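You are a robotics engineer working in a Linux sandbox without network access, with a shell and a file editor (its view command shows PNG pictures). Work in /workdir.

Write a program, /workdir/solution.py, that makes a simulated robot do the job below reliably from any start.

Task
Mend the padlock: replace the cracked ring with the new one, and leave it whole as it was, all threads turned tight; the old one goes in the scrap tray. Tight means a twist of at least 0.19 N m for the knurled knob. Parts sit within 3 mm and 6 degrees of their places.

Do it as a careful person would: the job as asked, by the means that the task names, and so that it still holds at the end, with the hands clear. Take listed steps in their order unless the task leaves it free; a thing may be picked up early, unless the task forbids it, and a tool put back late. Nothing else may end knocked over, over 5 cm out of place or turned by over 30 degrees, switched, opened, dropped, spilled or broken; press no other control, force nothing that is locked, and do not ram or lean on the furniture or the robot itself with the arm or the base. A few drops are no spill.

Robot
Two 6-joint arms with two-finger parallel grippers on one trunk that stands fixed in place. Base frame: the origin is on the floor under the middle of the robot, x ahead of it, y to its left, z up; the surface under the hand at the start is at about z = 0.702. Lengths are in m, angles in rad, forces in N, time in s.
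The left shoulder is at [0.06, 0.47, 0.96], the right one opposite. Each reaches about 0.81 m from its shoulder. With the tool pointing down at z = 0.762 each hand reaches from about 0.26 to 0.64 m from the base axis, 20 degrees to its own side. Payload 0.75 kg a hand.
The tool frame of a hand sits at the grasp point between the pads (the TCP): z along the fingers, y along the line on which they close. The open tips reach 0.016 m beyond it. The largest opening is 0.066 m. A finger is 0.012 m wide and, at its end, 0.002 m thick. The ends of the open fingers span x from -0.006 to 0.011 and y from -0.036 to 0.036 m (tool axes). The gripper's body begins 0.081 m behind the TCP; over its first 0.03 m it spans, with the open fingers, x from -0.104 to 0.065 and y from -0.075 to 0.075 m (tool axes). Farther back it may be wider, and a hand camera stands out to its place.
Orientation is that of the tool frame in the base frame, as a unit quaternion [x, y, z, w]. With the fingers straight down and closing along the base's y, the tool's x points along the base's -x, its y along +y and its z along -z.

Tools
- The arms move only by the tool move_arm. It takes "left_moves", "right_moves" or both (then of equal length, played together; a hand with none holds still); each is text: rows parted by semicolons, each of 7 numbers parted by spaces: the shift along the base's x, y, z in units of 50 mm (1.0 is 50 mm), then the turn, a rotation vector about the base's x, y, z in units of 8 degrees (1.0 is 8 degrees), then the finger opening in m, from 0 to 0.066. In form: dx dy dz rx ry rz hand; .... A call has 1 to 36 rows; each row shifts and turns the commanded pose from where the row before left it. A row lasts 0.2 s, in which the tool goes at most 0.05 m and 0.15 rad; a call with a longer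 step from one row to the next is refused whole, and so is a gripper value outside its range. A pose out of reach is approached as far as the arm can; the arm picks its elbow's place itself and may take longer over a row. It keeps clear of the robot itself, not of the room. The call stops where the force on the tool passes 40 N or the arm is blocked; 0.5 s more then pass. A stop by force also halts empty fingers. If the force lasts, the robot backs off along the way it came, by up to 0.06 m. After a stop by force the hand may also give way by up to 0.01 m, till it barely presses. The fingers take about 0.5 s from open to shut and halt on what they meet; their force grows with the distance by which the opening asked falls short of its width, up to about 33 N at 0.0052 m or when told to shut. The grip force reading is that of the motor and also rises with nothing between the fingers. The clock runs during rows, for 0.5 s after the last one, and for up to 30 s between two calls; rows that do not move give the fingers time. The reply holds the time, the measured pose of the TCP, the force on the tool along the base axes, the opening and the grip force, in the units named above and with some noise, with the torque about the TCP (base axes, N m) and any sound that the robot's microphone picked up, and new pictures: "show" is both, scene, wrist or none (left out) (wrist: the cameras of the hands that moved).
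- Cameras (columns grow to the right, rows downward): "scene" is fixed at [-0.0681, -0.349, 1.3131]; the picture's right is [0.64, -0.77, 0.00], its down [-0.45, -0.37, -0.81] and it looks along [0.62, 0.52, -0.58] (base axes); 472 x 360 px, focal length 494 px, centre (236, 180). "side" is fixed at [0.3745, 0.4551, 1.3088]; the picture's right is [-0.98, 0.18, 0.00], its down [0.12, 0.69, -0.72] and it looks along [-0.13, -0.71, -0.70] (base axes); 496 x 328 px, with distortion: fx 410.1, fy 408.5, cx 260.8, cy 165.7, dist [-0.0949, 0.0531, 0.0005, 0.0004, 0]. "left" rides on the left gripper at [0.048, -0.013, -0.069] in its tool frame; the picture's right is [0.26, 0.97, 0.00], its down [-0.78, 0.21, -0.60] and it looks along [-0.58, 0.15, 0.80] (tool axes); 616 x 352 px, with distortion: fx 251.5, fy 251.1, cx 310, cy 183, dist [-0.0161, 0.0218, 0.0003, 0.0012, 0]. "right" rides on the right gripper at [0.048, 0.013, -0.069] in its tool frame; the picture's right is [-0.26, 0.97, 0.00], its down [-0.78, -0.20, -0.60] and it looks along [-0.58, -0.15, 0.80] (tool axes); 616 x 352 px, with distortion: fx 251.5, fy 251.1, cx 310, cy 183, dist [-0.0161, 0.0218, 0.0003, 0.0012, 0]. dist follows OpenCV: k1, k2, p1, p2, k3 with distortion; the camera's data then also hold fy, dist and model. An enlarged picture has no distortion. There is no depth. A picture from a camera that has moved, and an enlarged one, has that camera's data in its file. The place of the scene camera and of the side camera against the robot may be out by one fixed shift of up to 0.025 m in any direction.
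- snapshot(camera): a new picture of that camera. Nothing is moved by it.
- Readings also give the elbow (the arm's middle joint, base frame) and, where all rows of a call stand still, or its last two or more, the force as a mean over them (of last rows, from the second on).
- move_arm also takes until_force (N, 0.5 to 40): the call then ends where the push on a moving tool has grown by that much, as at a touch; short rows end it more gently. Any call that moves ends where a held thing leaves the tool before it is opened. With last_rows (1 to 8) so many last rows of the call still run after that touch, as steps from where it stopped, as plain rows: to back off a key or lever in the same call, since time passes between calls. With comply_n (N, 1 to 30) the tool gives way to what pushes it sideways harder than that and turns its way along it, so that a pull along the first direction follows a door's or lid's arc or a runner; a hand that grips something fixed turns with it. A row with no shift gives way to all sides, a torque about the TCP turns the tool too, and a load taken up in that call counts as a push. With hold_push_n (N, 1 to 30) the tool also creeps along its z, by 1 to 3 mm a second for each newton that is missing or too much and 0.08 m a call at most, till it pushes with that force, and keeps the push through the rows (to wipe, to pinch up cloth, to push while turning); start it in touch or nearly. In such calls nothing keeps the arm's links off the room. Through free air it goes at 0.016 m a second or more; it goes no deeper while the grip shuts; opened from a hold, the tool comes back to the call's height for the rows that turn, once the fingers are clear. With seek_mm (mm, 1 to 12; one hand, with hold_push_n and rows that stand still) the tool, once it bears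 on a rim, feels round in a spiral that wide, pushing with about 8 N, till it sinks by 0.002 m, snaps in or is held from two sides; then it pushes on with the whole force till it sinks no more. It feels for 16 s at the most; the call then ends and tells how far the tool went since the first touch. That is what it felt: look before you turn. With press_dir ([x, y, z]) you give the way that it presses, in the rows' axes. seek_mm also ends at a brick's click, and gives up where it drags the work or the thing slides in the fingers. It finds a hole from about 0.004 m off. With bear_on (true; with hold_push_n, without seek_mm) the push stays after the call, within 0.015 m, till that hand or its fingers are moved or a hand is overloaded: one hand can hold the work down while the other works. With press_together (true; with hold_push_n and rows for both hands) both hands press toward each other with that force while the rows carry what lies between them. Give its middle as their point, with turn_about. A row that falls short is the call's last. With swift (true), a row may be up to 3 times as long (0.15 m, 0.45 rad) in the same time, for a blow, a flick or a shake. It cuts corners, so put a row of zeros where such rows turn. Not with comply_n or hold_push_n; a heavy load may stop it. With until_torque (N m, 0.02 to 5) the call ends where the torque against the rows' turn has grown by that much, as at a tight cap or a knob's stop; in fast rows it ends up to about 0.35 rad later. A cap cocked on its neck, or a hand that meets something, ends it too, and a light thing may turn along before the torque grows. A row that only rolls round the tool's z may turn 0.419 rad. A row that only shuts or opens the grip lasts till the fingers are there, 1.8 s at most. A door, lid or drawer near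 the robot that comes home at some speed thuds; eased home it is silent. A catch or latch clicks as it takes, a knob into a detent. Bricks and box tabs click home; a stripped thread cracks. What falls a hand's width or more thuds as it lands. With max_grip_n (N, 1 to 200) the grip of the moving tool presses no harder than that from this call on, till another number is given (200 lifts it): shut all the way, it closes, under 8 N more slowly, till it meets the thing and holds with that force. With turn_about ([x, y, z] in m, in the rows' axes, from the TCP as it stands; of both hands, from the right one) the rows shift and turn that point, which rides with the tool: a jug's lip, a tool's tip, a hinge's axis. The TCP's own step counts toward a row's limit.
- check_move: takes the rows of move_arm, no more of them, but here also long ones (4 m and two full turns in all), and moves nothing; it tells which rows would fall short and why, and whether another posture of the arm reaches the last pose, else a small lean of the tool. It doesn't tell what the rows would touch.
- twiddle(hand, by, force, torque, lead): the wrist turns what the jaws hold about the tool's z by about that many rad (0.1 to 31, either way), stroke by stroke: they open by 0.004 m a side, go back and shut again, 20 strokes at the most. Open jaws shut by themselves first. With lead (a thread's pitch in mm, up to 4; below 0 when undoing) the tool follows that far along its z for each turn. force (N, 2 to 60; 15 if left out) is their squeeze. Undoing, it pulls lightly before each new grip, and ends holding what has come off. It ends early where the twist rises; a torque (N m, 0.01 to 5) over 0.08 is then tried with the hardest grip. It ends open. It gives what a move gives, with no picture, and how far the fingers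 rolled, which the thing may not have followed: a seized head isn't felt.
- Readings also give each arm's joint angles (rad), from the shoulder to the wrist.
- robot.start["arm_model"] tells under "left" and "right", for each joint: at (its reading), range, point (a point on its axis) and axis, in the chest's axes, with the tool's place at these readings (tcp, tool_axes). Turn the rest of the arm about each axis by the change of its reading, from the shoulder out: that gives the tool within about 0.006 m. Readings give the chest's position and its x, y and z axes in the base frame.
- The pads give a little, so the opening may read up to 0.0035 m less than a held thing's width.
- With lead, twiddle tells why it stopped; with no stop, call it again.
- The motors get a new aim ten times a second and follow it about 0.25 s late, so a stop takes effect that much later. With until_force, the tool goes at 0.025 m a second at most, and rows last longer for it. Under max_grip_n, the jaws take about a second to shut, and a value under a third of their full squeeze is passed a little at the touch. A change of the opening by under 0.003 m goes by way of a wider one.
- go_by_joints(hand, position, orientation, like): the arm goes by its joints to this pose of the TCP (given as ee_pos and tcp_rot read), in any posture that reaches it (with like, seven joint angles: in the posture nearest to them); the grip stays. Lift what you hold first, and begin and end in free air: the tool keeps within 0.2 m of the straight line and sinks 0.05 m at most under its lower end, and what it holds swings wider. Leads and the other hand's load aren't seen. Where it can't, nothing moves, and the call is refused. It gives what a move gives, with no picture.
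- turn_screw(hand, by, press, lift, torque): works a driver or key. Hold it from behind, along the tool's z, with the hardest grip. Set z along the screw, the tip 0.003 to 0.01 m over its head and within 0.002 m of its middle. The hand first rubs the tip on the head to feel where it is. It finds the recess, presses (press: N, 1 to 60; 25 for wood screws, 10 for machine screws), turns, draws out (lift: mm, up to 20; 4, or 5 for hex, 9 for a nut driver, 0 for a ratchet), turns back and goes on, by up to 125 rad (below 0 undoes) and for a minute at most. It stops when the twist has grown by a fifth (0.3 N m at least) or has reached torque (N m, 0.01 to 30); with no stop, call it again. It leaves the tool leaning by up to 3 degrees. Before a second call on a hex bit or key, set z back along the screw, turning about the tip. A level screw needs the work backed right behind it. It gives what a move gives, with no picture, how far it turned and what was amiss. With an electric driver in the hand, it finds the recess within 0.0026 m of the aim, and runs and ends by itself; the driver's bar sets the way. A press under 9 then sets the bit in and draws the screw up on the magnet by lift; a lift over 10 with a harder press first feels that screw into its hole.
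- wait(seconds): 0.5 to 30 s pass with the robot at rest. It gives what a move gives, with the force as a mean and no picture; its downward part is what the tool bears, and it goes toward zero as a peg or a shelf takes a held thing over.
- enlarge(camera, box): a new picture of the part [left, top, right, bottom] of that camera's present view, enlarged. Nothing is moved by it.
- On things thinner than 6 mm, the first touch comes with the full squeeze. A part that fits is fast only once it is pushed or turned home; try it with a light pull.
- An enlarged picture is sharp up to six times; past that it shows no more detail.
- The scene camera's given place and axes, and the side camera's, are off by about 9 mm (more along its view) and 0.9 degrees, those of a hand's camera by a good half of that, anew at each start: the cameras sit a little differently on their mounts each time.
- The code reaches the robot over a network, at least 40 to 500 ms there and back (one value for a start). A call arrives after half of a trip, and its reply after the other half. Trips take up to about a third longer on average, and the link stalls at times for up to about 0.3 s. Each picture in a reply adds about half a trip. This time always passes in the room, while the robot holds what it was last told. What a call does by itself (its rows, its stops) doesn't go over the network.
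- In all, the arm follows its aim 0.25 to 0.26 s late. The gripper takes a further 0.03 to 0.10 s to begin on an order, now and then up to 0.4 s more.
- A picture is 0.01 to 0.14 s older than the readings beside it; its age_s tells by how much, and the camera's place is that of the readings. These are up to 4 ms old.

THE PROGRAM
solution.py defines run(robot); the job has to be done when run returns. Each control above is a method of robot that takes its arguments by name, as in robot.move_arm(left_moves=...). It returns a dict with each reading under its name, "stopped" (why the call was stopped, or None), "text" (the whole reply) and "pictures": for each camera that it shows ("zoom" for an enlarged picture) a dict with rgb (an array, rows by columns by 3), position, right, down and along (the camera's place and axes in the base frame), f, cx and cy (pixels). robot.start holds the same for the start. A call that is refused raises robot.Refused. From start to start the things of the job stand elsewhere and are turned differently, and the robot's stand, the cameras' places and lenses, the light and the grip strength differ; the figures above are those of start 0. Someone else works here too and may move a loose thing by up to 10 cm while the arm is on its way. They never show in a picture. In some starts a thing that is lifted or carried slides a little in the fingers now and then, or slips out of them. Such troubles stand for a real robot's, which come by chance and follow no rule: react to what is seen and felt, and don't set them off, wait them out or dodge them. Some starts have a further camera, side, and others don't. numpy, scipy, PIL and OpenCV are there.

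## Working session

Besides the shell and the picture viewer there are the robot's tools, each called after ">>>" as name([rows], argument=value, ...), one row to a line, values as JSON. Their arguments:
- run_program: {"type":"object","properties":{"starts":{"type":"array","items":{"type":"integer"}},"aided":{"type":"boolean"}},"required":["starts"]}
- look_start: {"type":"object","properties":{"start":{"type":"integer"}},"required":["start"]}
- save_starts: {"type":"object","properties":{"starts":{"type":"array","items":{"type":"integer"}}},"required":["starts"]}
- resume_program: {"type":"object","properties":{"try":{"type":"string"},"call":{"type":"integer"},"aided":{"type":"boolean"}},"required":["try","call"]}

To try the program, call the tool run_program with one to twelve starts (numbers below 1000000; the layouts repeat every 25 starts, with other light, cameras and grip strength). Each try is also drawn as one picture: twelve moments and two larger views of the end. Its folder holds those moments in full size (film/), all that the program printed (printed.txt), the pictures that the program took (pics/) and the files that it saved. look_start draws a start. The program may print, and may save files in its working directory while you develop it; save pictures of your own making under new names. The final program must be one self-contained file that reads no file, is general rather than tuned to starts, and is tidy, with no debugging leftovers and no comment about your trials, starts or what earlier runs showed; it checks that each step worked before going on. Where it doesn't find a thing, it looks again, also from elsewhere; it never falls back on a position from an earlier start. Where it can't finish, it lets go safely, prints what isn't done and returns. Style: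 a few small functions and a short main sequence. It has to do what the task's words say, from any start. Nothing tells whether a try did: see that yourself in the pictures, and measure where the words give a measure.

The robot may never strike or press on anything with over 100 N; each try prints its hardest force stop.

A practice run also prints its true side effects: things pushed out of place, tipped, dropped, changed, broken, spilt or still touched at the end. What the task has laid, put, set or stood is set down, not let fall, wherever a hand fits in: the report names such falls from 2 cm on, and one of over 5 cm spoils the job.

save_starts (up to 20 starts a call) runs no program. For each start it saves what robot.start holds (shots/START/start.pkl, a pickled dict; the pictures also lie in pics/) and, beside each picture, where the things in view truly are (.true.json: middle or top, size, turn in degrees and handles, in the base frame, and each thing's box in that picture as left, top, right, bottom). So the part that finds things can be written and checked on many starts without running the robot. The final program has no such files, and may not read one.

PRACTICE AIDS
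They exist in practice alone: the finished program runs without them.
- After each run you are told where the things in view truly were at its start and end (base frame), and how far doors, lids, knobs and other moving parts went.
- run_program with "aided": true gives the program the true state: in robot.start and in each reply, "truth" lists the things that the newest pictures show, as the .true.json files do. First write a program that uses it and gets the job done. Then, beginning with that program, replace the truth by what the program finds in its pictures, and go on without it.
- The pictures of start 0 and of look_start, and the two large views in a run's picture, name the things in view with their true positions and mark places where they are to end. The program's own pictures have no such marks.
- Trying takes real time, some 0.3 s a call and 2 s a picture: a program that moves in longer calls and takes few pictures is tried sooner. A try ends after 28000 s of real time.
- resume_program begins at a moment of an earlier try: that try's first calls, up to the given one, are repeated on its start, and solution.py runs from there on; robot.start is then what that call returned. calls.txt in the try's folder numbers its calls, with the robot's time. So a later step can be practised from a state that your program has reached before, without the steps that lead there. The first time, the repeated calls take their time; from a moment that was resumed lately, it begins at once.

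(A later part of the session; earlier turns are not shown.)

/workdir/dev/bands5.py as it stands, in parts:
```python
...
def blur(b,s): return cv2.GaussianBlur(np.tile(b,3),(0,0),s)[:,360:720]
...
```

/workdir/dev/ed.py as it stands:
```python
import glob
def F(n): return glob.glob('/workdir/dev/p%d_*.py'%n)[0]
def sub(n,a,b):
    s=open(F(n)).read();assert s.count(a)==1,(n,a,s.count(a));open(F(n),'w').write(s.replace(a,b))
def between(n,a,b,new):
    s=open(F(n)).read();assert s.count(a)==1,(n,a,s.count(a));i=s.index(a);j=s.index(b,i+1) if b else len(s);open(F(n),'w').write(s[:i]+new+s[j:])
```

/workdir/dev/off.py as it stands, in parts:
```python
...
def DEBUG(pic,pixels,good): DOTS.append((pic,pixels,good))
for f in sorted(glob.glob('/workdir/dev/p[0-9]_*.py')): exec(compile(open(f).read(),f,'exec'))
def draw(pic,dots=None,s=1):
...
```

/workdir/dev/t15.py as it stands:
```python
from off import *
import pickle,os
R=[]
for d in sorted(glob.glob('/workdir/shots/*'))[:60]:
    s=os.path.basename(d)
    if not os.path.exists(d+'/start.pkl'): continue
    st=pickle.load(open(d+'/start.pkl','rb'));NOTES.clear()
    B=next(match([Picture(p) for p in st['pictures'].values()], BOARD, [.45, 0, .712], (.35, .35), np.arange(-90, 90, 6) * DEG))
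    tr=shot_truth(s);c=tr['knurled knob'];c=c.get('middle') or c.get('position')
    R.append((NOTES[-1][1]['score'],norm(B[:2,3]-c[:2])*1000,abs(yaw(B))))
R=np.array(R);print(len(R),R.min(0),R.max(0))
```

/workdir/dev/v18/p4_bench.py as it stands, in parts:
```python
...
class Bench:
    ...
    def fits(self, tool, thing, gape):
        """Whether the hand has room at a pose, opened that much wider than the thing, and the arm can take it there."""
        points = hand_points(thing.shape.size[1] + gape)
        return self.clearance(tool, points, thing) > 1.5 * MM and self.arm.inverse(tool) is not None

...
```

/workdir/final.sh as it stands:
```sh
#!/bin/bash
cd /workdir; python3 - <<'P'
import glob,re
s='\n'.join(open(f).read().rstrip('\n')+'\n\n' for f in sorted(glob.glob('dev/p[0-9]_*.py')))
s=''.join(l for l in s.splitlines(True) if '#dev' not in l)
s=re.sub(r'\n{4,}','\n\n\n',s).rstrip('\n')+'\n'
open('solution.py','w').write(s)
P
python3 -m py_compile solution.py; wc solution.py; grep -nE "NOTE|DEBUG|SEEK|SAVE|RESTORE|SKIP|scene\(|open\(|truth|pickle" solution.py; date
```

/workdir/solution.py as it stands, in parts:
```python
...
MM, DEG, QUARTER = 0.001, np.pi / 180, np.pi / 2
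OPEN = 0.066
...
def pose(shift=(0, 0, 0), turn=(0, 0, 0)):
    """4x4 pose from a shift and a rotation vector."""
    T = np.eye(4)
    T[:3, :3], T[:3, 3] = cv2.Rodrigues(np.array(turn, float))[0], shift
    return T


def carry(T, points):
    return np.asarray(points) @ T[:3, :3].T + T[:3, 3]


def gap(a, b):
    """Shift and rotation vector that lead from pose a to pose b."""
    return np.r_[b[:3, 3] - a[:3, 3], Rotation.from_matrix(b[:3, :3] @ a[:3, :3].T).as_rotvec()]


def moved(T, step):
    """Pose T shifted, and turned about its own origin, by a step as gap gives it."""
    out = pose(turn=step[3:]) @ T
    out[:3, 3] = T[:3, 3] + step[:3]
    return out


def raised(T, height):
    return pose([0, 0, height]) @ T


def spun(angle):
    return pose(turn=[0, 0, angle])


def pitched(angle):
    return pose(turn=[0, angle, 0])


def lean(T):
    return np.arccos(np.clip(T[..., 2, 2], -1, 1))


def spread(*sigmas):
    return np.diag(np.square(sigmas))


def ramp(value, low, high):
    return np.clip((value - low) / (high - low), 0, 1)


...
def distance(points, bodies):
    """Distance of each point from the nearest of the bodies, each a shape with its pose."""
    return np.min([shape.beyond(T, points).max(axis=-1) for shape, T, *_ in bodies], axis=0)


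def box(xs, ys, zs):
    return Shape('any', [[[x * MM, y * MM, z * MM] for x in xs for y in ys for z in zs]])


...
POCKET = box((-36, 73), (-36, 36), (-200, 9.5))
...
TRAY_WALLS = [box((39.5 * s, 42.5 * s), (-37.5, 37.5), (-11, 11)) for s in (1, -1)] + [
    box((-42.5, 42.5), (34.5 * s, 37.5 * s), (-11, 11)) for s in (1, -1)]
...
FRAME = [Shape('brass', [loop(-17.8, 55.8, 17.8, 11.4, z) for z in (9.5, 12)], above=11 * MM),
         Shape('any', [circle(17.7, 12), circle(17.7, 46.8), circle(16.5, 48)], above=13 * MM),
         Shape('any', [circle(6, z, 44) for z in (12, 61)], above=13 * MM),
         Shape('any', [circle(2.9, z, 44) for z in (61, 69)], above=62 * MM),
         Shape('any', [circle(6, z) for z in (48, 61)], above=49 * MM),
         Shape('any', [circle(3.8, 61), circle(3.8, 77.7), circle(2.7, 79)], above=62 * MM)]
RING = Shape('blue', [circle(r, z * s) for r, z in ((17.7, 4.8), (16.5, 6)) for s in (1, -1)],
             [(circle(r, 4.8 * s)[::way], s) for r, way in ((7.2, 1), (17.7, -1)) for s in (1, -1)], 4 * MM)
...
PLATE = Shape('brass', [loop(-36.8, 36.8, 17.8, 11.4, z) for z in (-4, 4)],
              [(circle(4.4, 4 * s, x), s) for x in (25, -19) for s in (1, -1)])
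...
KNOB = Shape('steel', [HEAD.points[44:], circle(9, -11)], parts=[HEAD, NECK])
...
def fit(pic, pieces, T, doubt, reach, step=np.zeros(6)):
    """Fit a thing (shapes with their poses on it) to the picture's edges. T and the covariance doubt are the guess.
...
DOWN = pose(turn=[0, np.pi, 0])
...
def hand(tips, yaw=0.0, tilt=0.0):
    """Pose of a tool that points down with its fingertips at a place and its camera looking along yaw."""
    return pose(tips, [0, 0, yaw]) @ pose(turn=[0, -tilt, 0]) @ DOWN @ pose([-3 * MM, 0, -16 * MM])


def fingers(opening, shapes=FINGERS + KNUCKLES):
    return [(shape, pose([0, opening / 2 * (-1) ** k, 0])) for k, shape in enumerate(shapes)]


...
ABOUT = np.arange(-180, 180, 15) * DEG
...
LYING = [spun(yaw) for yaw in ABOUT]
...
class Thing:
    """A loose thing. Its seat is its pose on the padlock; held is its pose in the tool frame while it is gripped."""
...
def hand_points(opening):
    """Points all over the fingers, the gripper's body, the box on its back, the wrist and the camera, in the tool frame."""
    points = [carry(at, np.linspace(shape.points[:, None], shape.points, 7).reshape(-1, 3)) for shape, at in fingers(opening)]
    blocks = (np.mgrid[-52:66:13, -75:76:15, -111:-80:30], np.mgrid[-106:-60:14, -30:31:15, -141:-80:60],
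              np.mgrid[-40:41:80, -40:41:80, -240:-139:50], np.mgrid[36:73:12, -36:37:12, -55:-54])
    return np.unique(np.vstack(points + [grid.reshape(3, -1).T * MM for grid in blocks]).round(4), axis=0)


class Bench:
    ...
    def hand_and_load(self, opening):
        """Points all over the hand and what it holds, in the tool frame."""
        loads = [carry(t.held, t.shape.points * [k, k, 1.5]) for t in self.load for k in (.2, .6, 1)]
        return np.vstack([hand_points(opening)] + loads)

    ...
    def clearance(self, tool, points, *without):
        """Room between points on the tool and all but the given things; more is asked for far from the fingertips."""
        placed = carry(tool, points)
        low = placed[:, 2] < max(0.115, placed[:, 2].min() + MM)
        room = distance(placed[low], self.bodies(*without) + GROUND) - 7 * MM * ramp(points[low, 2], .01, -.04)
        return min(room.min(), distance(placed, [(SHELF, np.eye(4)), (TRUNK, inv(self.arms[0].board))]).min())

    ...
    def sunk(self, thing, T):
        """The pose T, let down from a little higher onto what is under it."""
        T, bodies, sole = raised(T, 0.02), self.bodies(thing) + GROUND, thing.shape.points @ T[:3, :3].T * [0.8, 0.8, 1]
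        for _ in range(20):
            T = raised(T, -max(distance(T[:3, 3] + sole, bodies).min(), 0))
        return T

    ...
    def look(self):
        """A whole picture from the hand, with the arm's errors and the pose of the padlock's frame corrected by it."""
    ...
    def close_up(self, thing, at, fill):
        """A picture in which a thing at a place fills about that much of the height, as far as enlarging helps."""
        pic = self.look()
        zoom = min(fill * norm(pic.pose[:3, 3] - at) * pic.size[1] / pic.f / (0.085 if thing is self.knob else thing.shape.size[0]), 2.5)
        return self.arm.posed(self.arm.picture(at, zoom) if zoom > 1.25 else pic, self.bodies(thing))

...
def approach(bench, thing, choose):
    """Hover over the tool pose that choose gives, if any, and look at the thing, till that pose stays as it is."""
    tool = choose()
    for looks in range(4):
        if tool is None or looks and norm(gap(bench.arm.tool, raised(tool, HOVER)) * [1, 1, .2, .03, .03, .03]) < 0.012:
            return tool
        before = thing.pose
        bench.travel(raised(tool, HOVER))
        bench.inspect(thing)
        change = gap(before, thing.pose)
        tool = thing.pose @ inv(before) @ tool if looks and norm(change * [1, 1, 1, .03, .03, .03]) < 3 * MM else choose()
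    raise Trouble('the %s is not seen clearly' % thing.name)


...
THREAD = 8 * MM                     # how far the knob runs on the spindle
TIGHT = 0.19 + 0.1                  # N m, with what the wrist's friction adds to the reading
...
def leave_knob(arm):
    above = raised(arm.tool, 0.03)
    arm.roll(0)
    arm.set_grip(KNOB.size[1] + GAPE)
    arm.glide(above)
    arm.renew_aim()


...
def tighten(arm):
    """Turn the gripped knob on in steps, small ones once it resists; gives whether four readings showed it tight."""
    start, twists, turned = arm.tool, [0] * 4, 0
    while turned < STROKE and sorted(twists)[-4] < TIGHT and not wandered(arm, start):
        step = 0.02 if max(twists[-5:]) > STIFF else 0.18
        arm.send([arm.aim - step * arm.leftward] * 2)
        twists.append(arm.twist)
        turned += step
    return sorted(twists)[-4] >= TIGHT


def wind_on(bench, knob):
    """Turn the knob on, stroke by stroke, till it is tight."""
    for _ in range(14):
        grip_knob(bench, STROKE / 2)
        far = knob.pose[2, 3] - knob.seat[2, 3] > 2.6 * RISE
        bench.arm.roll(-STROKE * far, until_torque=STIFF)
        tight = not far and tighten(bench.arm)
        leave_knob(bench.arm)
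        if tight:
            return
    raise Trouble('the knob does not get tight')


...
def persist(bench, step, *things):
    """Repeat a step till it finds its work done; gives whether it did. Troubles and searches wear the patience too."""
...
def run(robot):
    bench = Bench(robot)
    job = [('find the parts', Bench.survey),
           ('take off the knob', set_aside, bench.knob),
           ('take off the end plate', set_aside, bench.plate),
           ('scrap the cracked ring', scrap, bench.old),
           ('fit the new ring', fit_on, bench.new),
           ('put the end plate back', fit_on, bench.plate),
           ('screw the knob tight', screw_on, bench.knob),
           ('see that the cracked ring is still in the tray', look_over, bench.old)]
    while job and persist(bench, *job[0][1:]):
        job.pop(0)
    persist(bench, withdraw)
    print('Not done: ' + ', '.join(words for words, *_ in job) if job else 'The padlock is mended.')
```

```bash
cd /workdir/dev && export OMP_NUM_THREADS=1 OPENBLAS_NUM_THREADS=1; sed -i "s/c=c.get('middle') or c.get('position')/c=[v for v in c.values() if isinstance(v,list) and len(v)==3 and .7<v[2]<.9][0]/" t15.py; time python3 t15.py; cd ..; awk 'length>125{print FNR": "$0}' solution.py
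```

```text
25 [0.5221 1.8409 0.    ] [ 0.7306 21.5413  6.    ]
123: GROUND = [(shape, np.eye(4)) for shape in (POCKET, box((-85, 85), (-170, 170), (-200, 0)), box((-900, 900), (-900, 900), (-200, -10)))]
139: LETTERS = [[12, 25, 21, 3, 31, 26, 28, 19, 16, 18],     # A to H round a ring, each as one line (x, y, ...) in a cell of 45 by 28
201:         """How clearly, from -1 to 1, edges run through the pixels across the normals, the picture being blurred that much."""
364:     points = carry(T, np.dstack([radius * np.cos(angle), radius * np.sin(angle), np.full(angle.shape, 6 * np.sign(facing))]) * MM)
663:         """Correct the errors by the best fit of a thing's edges from scattered guesses; eye() is the camera's pose against it."""
672:         fits = [fit(pic, pieces, np.eye(4), doubt, reach, np.r_[x, y, 0, 0, 0, 0]) for pic in pics for x in shifts for y in shifts]
705: ROLLING = [spun(yaw) @ pitched(tilt * DEG) for tilt, step in ((0, 24), (22, 3), (60, 2), (90, 1), (120, 2), (158, 3), (180, 24))
708: LEANING = [T @ pose(turn=turn) for T in LYING[::2] for turn in ([0, .5, 0], [0, -.5, 0], [0, 1.1, 0], [0, -1.1, 0], [.7, 0, 0], [-.7, 0, 0])]
728:         return min(distance(carry(self.pose, self.shape.points), bodies).min(), distance(theirs, [(self.shape, self.pose)]).min())
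734:     points = [carry(at, np.linspace(shape.points[:, None], shape.points, 7).reshape(-1, 3)) for shape, at in fingers(opening)]
768:         loose = [(shape, t.pose, MM * (4 if shape in TRAY_WALLS else 1)) for t in self.things if not t.lost and t not in without
793:         return self.sunk(thing, moved(T, np.r_[0, 0, 0, axis / (norm(axis) + 1e-9) * (round(tilt / QUARTER) * QUARTER - tilt)]))
819:         tools = np.array([pose(point, [0, 0, yaw]) @ pitched(tilt) @ DOWN @ pose([side * far - .02, 0, -far]) for yaw in ABOUT
820:                           for tilt in np.arange(-40, 41, 8) * DEG for far in (away, away + .04, away + .08) for side in (0, .4)])
823:         cost = np.where(rays[:, 2] > 0.6 * norm(rays, axis=1), 0.5 * arm.effort(tools) + 2 * off + 4 * norm(rays, axis=1), np.inf)
826:             if sight > 0.015 < self.clearance(tools[k], self.hand_and_load(OPEN), *self.load) and arm.inverse(tools[k]) is not None:
853:         zoom = min(fill * norm(pic.pose[:3, 3] - at) * pic.size[1] / pic.f / (0.085 if thing is self.knob else thing.shape.size[0]), 2.5)
870:         fits = [refine(pic, thing.shape, T, doubt, 10, axes) for T in (thing.pose, slide(pic, thing.shape, thing.pose, 7 * MM))]
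918:         """Where to look for a lost thing: under its last place, then where views from high up suggest, then on the padlock."""
1117:     """Employ an arm that can draw a thing along with a corner of the shut fingertips in its hole; give its tool pose, or None."""
1146:     """Take a thing and lift it clear, unless it is in the hand already. Where it seems out of reach, the other arm looks too."""
1179:     poses = np.array([spun(yaw) @ pitched(tilt) @ DOWN @ thing.held for yaw in ABOUT for tilt in np.arange(-45, 50, 5) * DEG])
1191:     """Lower the held thing and let it go. If it touches too early, another place is tried; if there too, it has slid in the grip."""
1212:     room = np.min([room[tuple(np.moveaxis(np.rint(end / cell).astype(int) + len(grid) // 2, -1, 0))] for end in ends], axis=0)
real	0m23.538s
user	0m23.057s
sys	0m0.563s
```

```bash
cd /workdir && awk 'length>120{print FNR": "$0}' solution.py | awk 'length<=131' | head -70
```

```text
89:     'steel': lambda r, g, b: ramp(g / r, .5, .62) * ramp(g / r, 1.3, 1.1) * ramp(b / r, .2, .35) * ramp(b / r, 1.4, 1.15),
102:         self.tint, self.points, self.rims, self.above, self.parts = tint, np.vstack(layers), rims, above, parts or [self]
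201:         """How clearly, from -1 to 1, edges run through the pixels across the normals, the picture being blurred that much."""
308:     """Level poses within half (x, y) of the centre at which the shape stands out by its tint or as a change, best first."""
532:         """Go to joint angles through free air by an absolute command, which rids the aim of the errors that rows add up."""
562:             text = '; '.join(' '.join('%.5f' % v for v in (*self.row(a, b), self.grip)) for a, b in zip(chunk, chunk[1:]))
591:         """Joint step that takes out a small miss with shoulder and wrist, leaning the tool, as the other joints stray more.
606:         spiral = [radius * np.sin(a / 4) * np.r_[np.cos(a), np.sin(a), 0, 0, 0, 0] for a in np.linspace(0, 4 * np.pi, 17)]
641:         """A picture from the hand, enlarged round the point at; it is taken again if the arm has crept since its reading."""
659:         pic.pose, pic.bodies = tool @ self.mount, [(s, tool @ at, margin) for s, at in fingers(pic.opening)] + list(bodies)
723:         self.grasps = np.array([spun(turn) @ pitched(pitch) @ self.grasp @ pose([0, 0, -4 * MM * abs(np.sin(2 * pitch))])
733:     """Points all over the fingers, the gripper's body, the box on its back, the wrist and the camera, in the tool frame."""
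734:     points = [carry(at, np.linspace(shape.points[:, None], shape.points, 7).reshape(-1, 3)) for shape, at in fingers(opening)]
747:             Thing('knob', KNOB, (0, 0, 80), (0.8, 0, 9)), Thing('end plate', PLATE, (19, 0, 65), (3.5, 0, 14), (0, np.pi)),
780:         """Whether the hand has that room at a pose, opened by gape more than the thing, and the arm can take it there."""
781:         return self.clearance(tool, hand_points(thing.shape.size[1] + gape), thing) > room and arm.inverse(tool) is not None
813:         rows = np.r_[0, np.cumsum(np.maximum(norm(steps[:, :3], axis=1) / .022, norm(steps[:, 3:], axis=1) / .11) + 1e-6)]
818:         """Cost and tool pose of the arm's best view down onto a point from one side, the fingers at least that far away."""
819:         tools = np.array([pose(point, [0, 0, yaw]) @ pitched(tilt) @ DOWN @ pose([side * far - .02, 0, -far]) for yaw in ABOUT
845:             step, _, share = fit(pic, [(s, np.eye(4)) for s in FRAME], self.frame, spread(.001, .001, *[1e-5] * 3, .02), 4)
871:         scores = [credit(pic, thing.shape, T, 0)[0] - 0.2 * ramp(norm(gap(thing.pose, T)[:3]), 4 * MM, 0.01) for T in fits]
880:         """Credit and pose of the thing near a place, in whatever attitude, as all the pictures together show it best."""
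962:         """Learn an arm's errors from views of its fingers and of the board; the views are kept to show later changes."""
1050:         tool = thing.pose @ inv(before) @ tool if looks and norm(change * [1, 1, 1, .03, .03, .03]) < 3 * MM else choose()
1081:     """Pull lightly on a thing gripped on the padlock till it rises; if the padlock's weight hangs on it, let it back."""
1278:     return knob.held is None and norm(gap(knob.pose, raised(knob.seat, THREAD / 2))[:3]) < THREAD and lean(knob.pose) < 0.2
1368: # ---------------------------------------------------------------- the steps; each is repeated till it sees its work done
```

```bash
cd /workdir && cp solution.py /tmp/before.py && mkdir -p dev/v47 && cp dev/p[0-9]_*.py dev/v47/ && python3 - <<'E'
import glob
files=sorted(glob.glob('/workdir/dev/p[0-9]_*.py'));S={f:open(f).read() for f in files}
def rep(a,b):
    hit=[f for f in files if a in S[f]];assert len(hit)==1 and S[hit[0]].count(a)==1,a
    S[hit[0]]=S[hit[0]].replace(a,b)
def wrap(a,b):
    """break the line between a and b, aligned to the innermost open bracket"""
    hit=[f for f in files if a+' '+b in S[f]];assert len(hit)==1,a
    s=S[hit[0]];i=s.index(a+' '+b)+len(a);stack=[];col=0
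    j=s.rfind('\n',0,i)+1
    for k,c in enumerate(s[j:i]):
        if c in '([{': stack.append(k)
        elif c in ')]}' and stack: stack.pop()
    line=s[j:i];ind=stack[-1]+1 if stack else len(line)-len(line.lstrip())
    rep(a+' '+b,a+'\n'+' '*ind+b)
rep("'steel': lambda r, g, b: ramp(g / r, .5, .62) * ramp(g / r, 1.3, 1.1) * ramp(b / r, .2, .35) * ramp(b / r, 1.4, 1.15),",
    "'steel': lambda r, g, b: (ramp(g / r, .5, .62) * ramp(g / r, 1.3, 1.1)\n                              * ramp(b / r, .2, .35) * ramp(b / r, 1.4, 1.15)),")
rep("self.tint, self.points, self.rims, self.above, self.parts = tint, np.vstack(layers), rims, above, parts or [self]",
    "self.tint, self.rims, self.above, self.parts = tint, rims, above, parts or [self]\n        self.points = np.vstack(layers)")
rep("GROUND = [(shape, np.eye(4)) for shape in (POCKET, box((-85, 85), (-170, 170), (-200, 0)), box((-900, 900), (-900, 900), (-200, -10)))]",
    "TABLE = box((-900, 900), (-900, 900), (-200, -10))\nGROUND = [(shape, np.eye(4)) for shape in (POCKET, box((-85, 85), (-170, 170), (-200, 0)), TABLE)]")
rep("LETTERS = [[12, 25, 21, 3, 31, 26, 28, 19, 16, 18],     # A to H round a ring, each as one line (x, y, ...) in a cell of 45 by 28",
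    "# A to H round a ring, each as one line (x, y, ...) in a cell of 45 by 28\nLETTERS = [[12, 25, 21, 3, 31, 26, 28, 19, 16, 18],")
rep("across the normals, the picture being blurred that much.","across the normals, at that much blur.")
rep("Level poses within half (x, y) of the centre at which the shape stands out by its tint or as a change, best first.","Level poses within half (x, y) of the centre where the shape shows by its tint or as a change, best first.")
rep("    points = carry(T, np.dstack([radius * np.cos(angle), radius * np.sin(angle), np.full(angle.shape, 6 * np.sign(facing))]) * MM)",
    "    face = np.full(angle.shape, 6 * np.sign(facing))\n    points = carry(T, np.dstack([radius * np.cos(angle), radius * np.sin(angle), face]) * MM)")
rep("Go to joint angles through free air by an absolute command, which rids the aim of the errors that rows add up.","Go to joint angles in free air by an absolute command, which rids the aim of errors that rows add up.")
wrap("self.grip))","for a, b in zip(chunk")
rep("Joint step that takes out a small miss with shoulder and wrist, leaning the tool, as the other joints stray more.","Joint step that takes out a small miss with shoulder and wrist alone, as the other joints stray more.")
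wrap("0, 0, 0, 0]","for a in np.linspace(0, 4 * np.pi, 17)")
rep("enlarged round the point at; it is taken again if the arm has crept since its reading.","enlarged round a point; taken again if the arm has crept since its reading.")
rep("pic.pose, pic.bodies = tool @ self.mount, [(s, tool @ at, margin)","pic.pose = tool @ self.mount\n        pic.bodies = [(s, tool @ at, margin)")
rep("Correct the errors by the best fit of a thing's edges from scattered guesses; eye() is the camera's pose against it.","Correct the errors by the best of several fits of a thing's edges; eye() is the camera's pose against it.")
wrap("np.r_[x, y, 0, 0, 0, 0])","for pic in pics for x")
wrap("ROLLING = [spun(yaw) @ pitched(tilt * DEG)","for tilt, step")
wrap("for T in LYING[::2]","for turn in (")
wrap("for shape, at in fingers(opening)]"[:0]+"7).reshape(-1, 3))","for shape, at in fingers(opening)]")
wrap("spun(turn) @ pitched(pitch) @ self.grasp","@ pose([0, 0, -4")
wrap("self.shape.points), bodies).min(),","distance(theirs")
rep("Points all over the fingers, the gripper's body, the box on its back, the wrist and the camera, in the tool frame.","Points all over fingers, gripper body, the box on its back, wrist and camera, in the tool frame.")
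rep("""            Thing('knob', KNOB, (0, 0, 80), (0.8, 0, 9)), Thing('end plate', PLATE, (19, 0, 65), (3.5, 0, 14), (0, np.pi)),
            Thing('cracked ring', RING, (0, 0, 54), (3.5, 0, 13.5)), Thing('new ring', RING, (0, 0, 54), (3.5, 0, 13)),
""","""            Thing('knob', KNOB, (0, 0, 80), (0.8, 0, 9)),
            Thing('end plate', PLATE, (19, 0, 65), (3.5, 0, 14), (0, np.pi)),
            Thing('cracked ring', RING, (0, 0, 54), (3.5, 0, 13.5)),
            Thing('new ring', RING, (0, 0, 54), (3.5, 0, 13)),
""")
wrap("MM * (4 if shape in TRAY_WALLS else 1))","for t in self.things")
rep("Whether the hand has that room at a pose, opened by gape more than the thing, and the arm can take it there.","Whether the hand, opened by gape more than the thing, has that room at a pose and can get there.")
rep("        return self.clearance(tool, hand_points(thing.shape.size[1] + gape), thing) > room and","        points = hand_points(thing.shape.size[1] + gape)\n        return self.clearance(tool, points, thing) > room and")
rep("        return self.sunk(thing, moved(T, np.r_[0, 0, 0, axis / (norm(axis) + 1e-9) * (round(tilt / QUARTER) * QUARTER - tilt)]))",
    "        turn = axis / (norm(axis) + 1e-9) * (round(tilt / QUARTER) * QUARTER - tilt)\n        return self.sunk(thing, moved(T, np.r_[0, 0, 0, turn]))")
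rep("        rows = np.r_[0, np.cumsum(np.maximum(norm(steps[:, :3], axis=1) / .022, norm(steps[:, 3:], axis=1) / .11) + 1e-6)]",
    "        lengths = np.maximum(norm(steps[:, :3], axis=1) / .022, norm(steps[:, 3:], axis=1) / .11)\n        rows = np.r_[0, np.cumsum(lengths + 1e-6)]")
rep("Cost and tool pose of the arm's best view down onto a point from one side, the fingers at least that far away.","Cost and tool pose of the arm's best view onto a point from one side, at least that far away.")
rep("pose([side * far - .02, 0, -far]) for yaw in ABOUT\n                          for tilt in np.arange(-40, 41, 8) * DEG for far","pose([side * far - .02, 0, -far])\n                          for yaw in ABOUT for tilt in np.arange(-40, 41, 8) * DEG\n                          for far")
wrap("0.6 * norm(rays, axis=1),","0.5 * arm.effort")
rep("            if sight > 0.015 < self.clearance(tools[k], self.hand_and_load(OPEN), *self.load) and arm.inverse","            room = self.clearance(tools[k], self.hand_and_load(OPEN), *self.load)\n            if min(sight, room) > 0.015 and arm.inverse")
rep("""        pic = self.look()
        zoom = min(fill * norm(pic.pose[:3, 3] - at) * pic.size[1] / pic.f / (0.085 if thing is self.knob else thing.shape.size[0]), 2.5)""",
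"""        pic, width = self.look(), 0.085 if thing is self.knob else thing.shape.size[0]
        zoom = min(fill * norm(pic.pose[:3, 3] - at) * pic.size[1] / pic.f / width, 2.5)""")
wrap("doubt, 10, axes)","for T in (thing.pose")
wrap("4 * MM, 0.01)","for T in fits]")
rep("as all the pictures together show it best.","as the pictures together show it.")
rep("of the board; the views are kept to show later changes.","of the board, which are kept to show later changes.")
rep("""        change = gap(before, thing.pose)
        tool = thing.pose @ inv(before) @ tool if looks and norm(change * [1, 1, 1, .03, .03, .03]) < 3 * MM else choose()""",
"""        change = norm(gap(before, thing.pose) * [1, 1, 1, .03, .03, .03])
        tool = thing.pose @ inv(before) @ tool if looks and change < 3 * MM else choose()""")
rep("till it rises; if the padlock's weight hangs on it, let it back.","till it rises; if the padlock hangs on it, let it back.")
rep("Employ an arm that can draw a thing along with a corner of the shut fingertips in its hole; give its tool pose, or None.","Employ an arm that can shift a thing with the shut fingertips in its hole; give its tool pose, or None.")
rep("Take a thing and lift it clear, unless it is in the hand already. Where it seems out of reach, the other arm looks too.","Take a thing and lift it clear, unless it is in the hand. If it seems out of reach, the other arm looks too.")
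wrap("@ DOWN @ thing.held","for yaw in ABOUT for tilt in np.arange(-45")
rep("Lower the held thing and let it go. If it touches","Lower the held thing and let it go.\n\n    If it touches")
wrap("len(grid) // 2, -1, 0))]","for end in ends]")
rep("    return knob.held is None and norm(gap(knob.pose, raised(knob.seat, THREAD / 2))[:3]) < THREAD and lean(knob.pose) < 0.2",
    "    off = norm(gap(knob.pose, raised(knob.seat, THREAD / 2))[:3])\n    return knob.held is None and off < THREAD and lean(knob.pose) < 0.2")
rep("the steps; each is repeated till it sees its work done","the steps, each repeated till it sees its work done")
rep("    persist(bench, withdraw)\n","    if not persist(bench, withdraw):\n        job.append(('take the hands clear', withdraw))\n")
for f in files: open(f,'w').write(S[f])
E
./final.sh; awk 'length>120{print FNR": "$0}' solution.py; python3 - <<'E'
import ast,difflib
def norm(p):
    t=ast.parse(open(p).read())
    for n in ast.walk(t):
        if isinstance(n,(ast.FunctionDef,ast.ClassDef)) and ast.get_docstring(n): n.body[0].value.value=''
    return ast.unparse(t).splitlines()
print('\n'.join(l[:170] for l in difflib.unified_diff(norm('/tmp/before.py'),norm('/workdir/solution.py'),n=0,lineterm='') if l[0]=='+'))
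E
tail -42 solution.py
```

```text
 1496  9795 73875 solution.py
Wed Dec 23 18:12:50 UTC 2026
868:             step, _, share = fit(pic, [(s, np.eye(4)) for s in FRAME], self.frame, spread(.001, .001, *[1e-5] * 3, .02), 4)
943:         """Where to look for a lost thing: under its last place, then where views from high up suggest, then on the padlock."""
+++ 
+        self.tint, self.rims, self.above, self.parts = (tint, rims, above, parts or [self])
+        self.points = np.vstack(layers)
+TABLE = box((-900, 900), (-900, 900), (-200, -10))
+GROUND = [(shape, np.eye(4)) for shape in (POCKET, box((-85, 85), (-170, 170), (-200, 0)), TABLE)]
+    face = np.full(angle.shape, 6 * np.sign(facing))
+    points = carry(T, np.dstack([radius * np.cos(angle), radius * np.sin(angle), face]) * MM)
+        pic.pose = tool @ self.mount
+        pic.bodies = [(s, tool @ at, margin) for s, at in fingers(pic.opening)] + list(bodies)
+        points = hand_points(thing.shape.size[1] + gape)
+        return self.clearance(tool, points, thing) > room and arm.inverse(tool) is not None
+        turn = axis / (norm(axis) + 1e-09) * (round(tilt / QUARTER) * QUARTER - tilt)
+        return self.sunk(thing, moved(T, np.r_[0, 0, 0, turn]))
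+        lengths = np.maximum(norm(steps[:, :3], axis=1) / 0.022, norm(steps[:, 3:], axis=1) / 0.11)
+        rows = np.r_[0, np.cumsum(lengths + 1e-06)]
+            room = self.clearance(tools[k], self.hand_and_load(OPEN), *self.load)
+            if min(sight, room) > 0.015 and arm.inverse(tools[k]) is not None:
+        pic, width = (self.look(), 0.085 if thing is self.knob else thing.shape.size[0])
+        zoom = min(fill * norm(pic.pose[:3, 3] - at) * pic.size[1] / pic.f / width, 2.5)
+        change = norm(gap(before, thing.pose) * [1, 1, 1, 0.03, 0.03, 0.03])
+        tool = thing.pose @ inv(before) @ tool if looks and change < 3 * MM else choose()
+    off = norm(gap(knob.pose, raised(knob.seat, THREAD / 2))[:3])
+    return knob.held is None and off < THREAD and (lean(knob.pose) < 0.2)
+    if not persist(bench, withdraw):
+        job.append(('take the hands clear', withdraw))
    return scrap(bench, ring)


def withdraw(bench):
    for thing in bench.load:
        lay_by(bench, thing)
    bench.retire()
    return True


def persist(bench, step, *things):
    """Repeat a step till it finds its work done; gives whether it did. Troubles and searches wear the patience too."""
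    patience = 50 + bench.seeks
    while patience > bench.seeks:
        try:
            if bench.troubled and bench.arm:
                recover(bench)
            bench.troubled = False
            if step(bench, *things):
                return True
            patience -= 2
        except (Trouble, bench.robot.Refused) as trouble:
            print('Trouble: %s' % trouble)
            bench.troubled, patience = True, patience - 3
    return False


def run(robot):
    bench = Bench(robot)
    job = [('find the parts', Bench.survey),
           ('take off the knob', set_aside, bench.knob),
           ('take off the end plate', set_aside, bench.plate),
           ('scrap the cracked ring', scrap, bench.old),
           ('fit the new ring', fit_on, bench.new),
           ('put the end plate back', fit_on, bench.plate),
           ('screw the knob tight', screw_on, bench.knob),
           ('see that the cracked ring is still in the tray', look_over, bench.old)]
    while job and persist(bench, *job[0][1:]):
        job.pop(0)
    if not persist(bench, withdraw):
        job.append(('take the hands clear', withdraw))
    print('Not done: ' + ', '.join(words for words, *_ in job) if job else 'The padlock is mended.')
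```

```bash
cd /workdir && python3 - <<'E'
exec(open('/workdir/dev/ed.py').read())
sub(4,"            step, _, share = fit(pic, [(s, np.eye(4)) for s in FRAME], self.frame, spread(.001, .001, *[1e-5] * 3, .02), 4)",
"            play = spread(.001, .001, *[1e-5] * 3, .02)\n            step, _, share = fit(pic, [(s, np.eye(4)) for s in FRAME], self.frame, play, 4)")
sub(4,"under its last place, then where views from high up suggest, then on the padlock.","under its last place, where views from high up suggest, on the padlock.")
sub(5,"gives whether four readings showed it tight.","gives the twist that four readings reached.")
sub(5,"    return sorted(twists)[-4] >= TIGHT","    return sorted(twists)[-4]")
sub(5,"""        tight = not far and tighten(bench.arm)
        leave_knob(bench.arm)
        if tight:
            return""","""        twist = 0 if far else tighten(bench.arm)
        leave_knob(bench.arm)
        if twist >= TIGHT:
            print('The knob is tight: the wrist read %.2f N m.' % twist)
            return""")
E
./final.sh; cp solution.py dev/final_a.py; md5sum solution.py
```

```text
 1498  9809 73963 solution.py
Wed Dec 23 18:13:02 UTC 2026
dab1a9a8ceb36b7e95daf3862190713a  solution.py
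```

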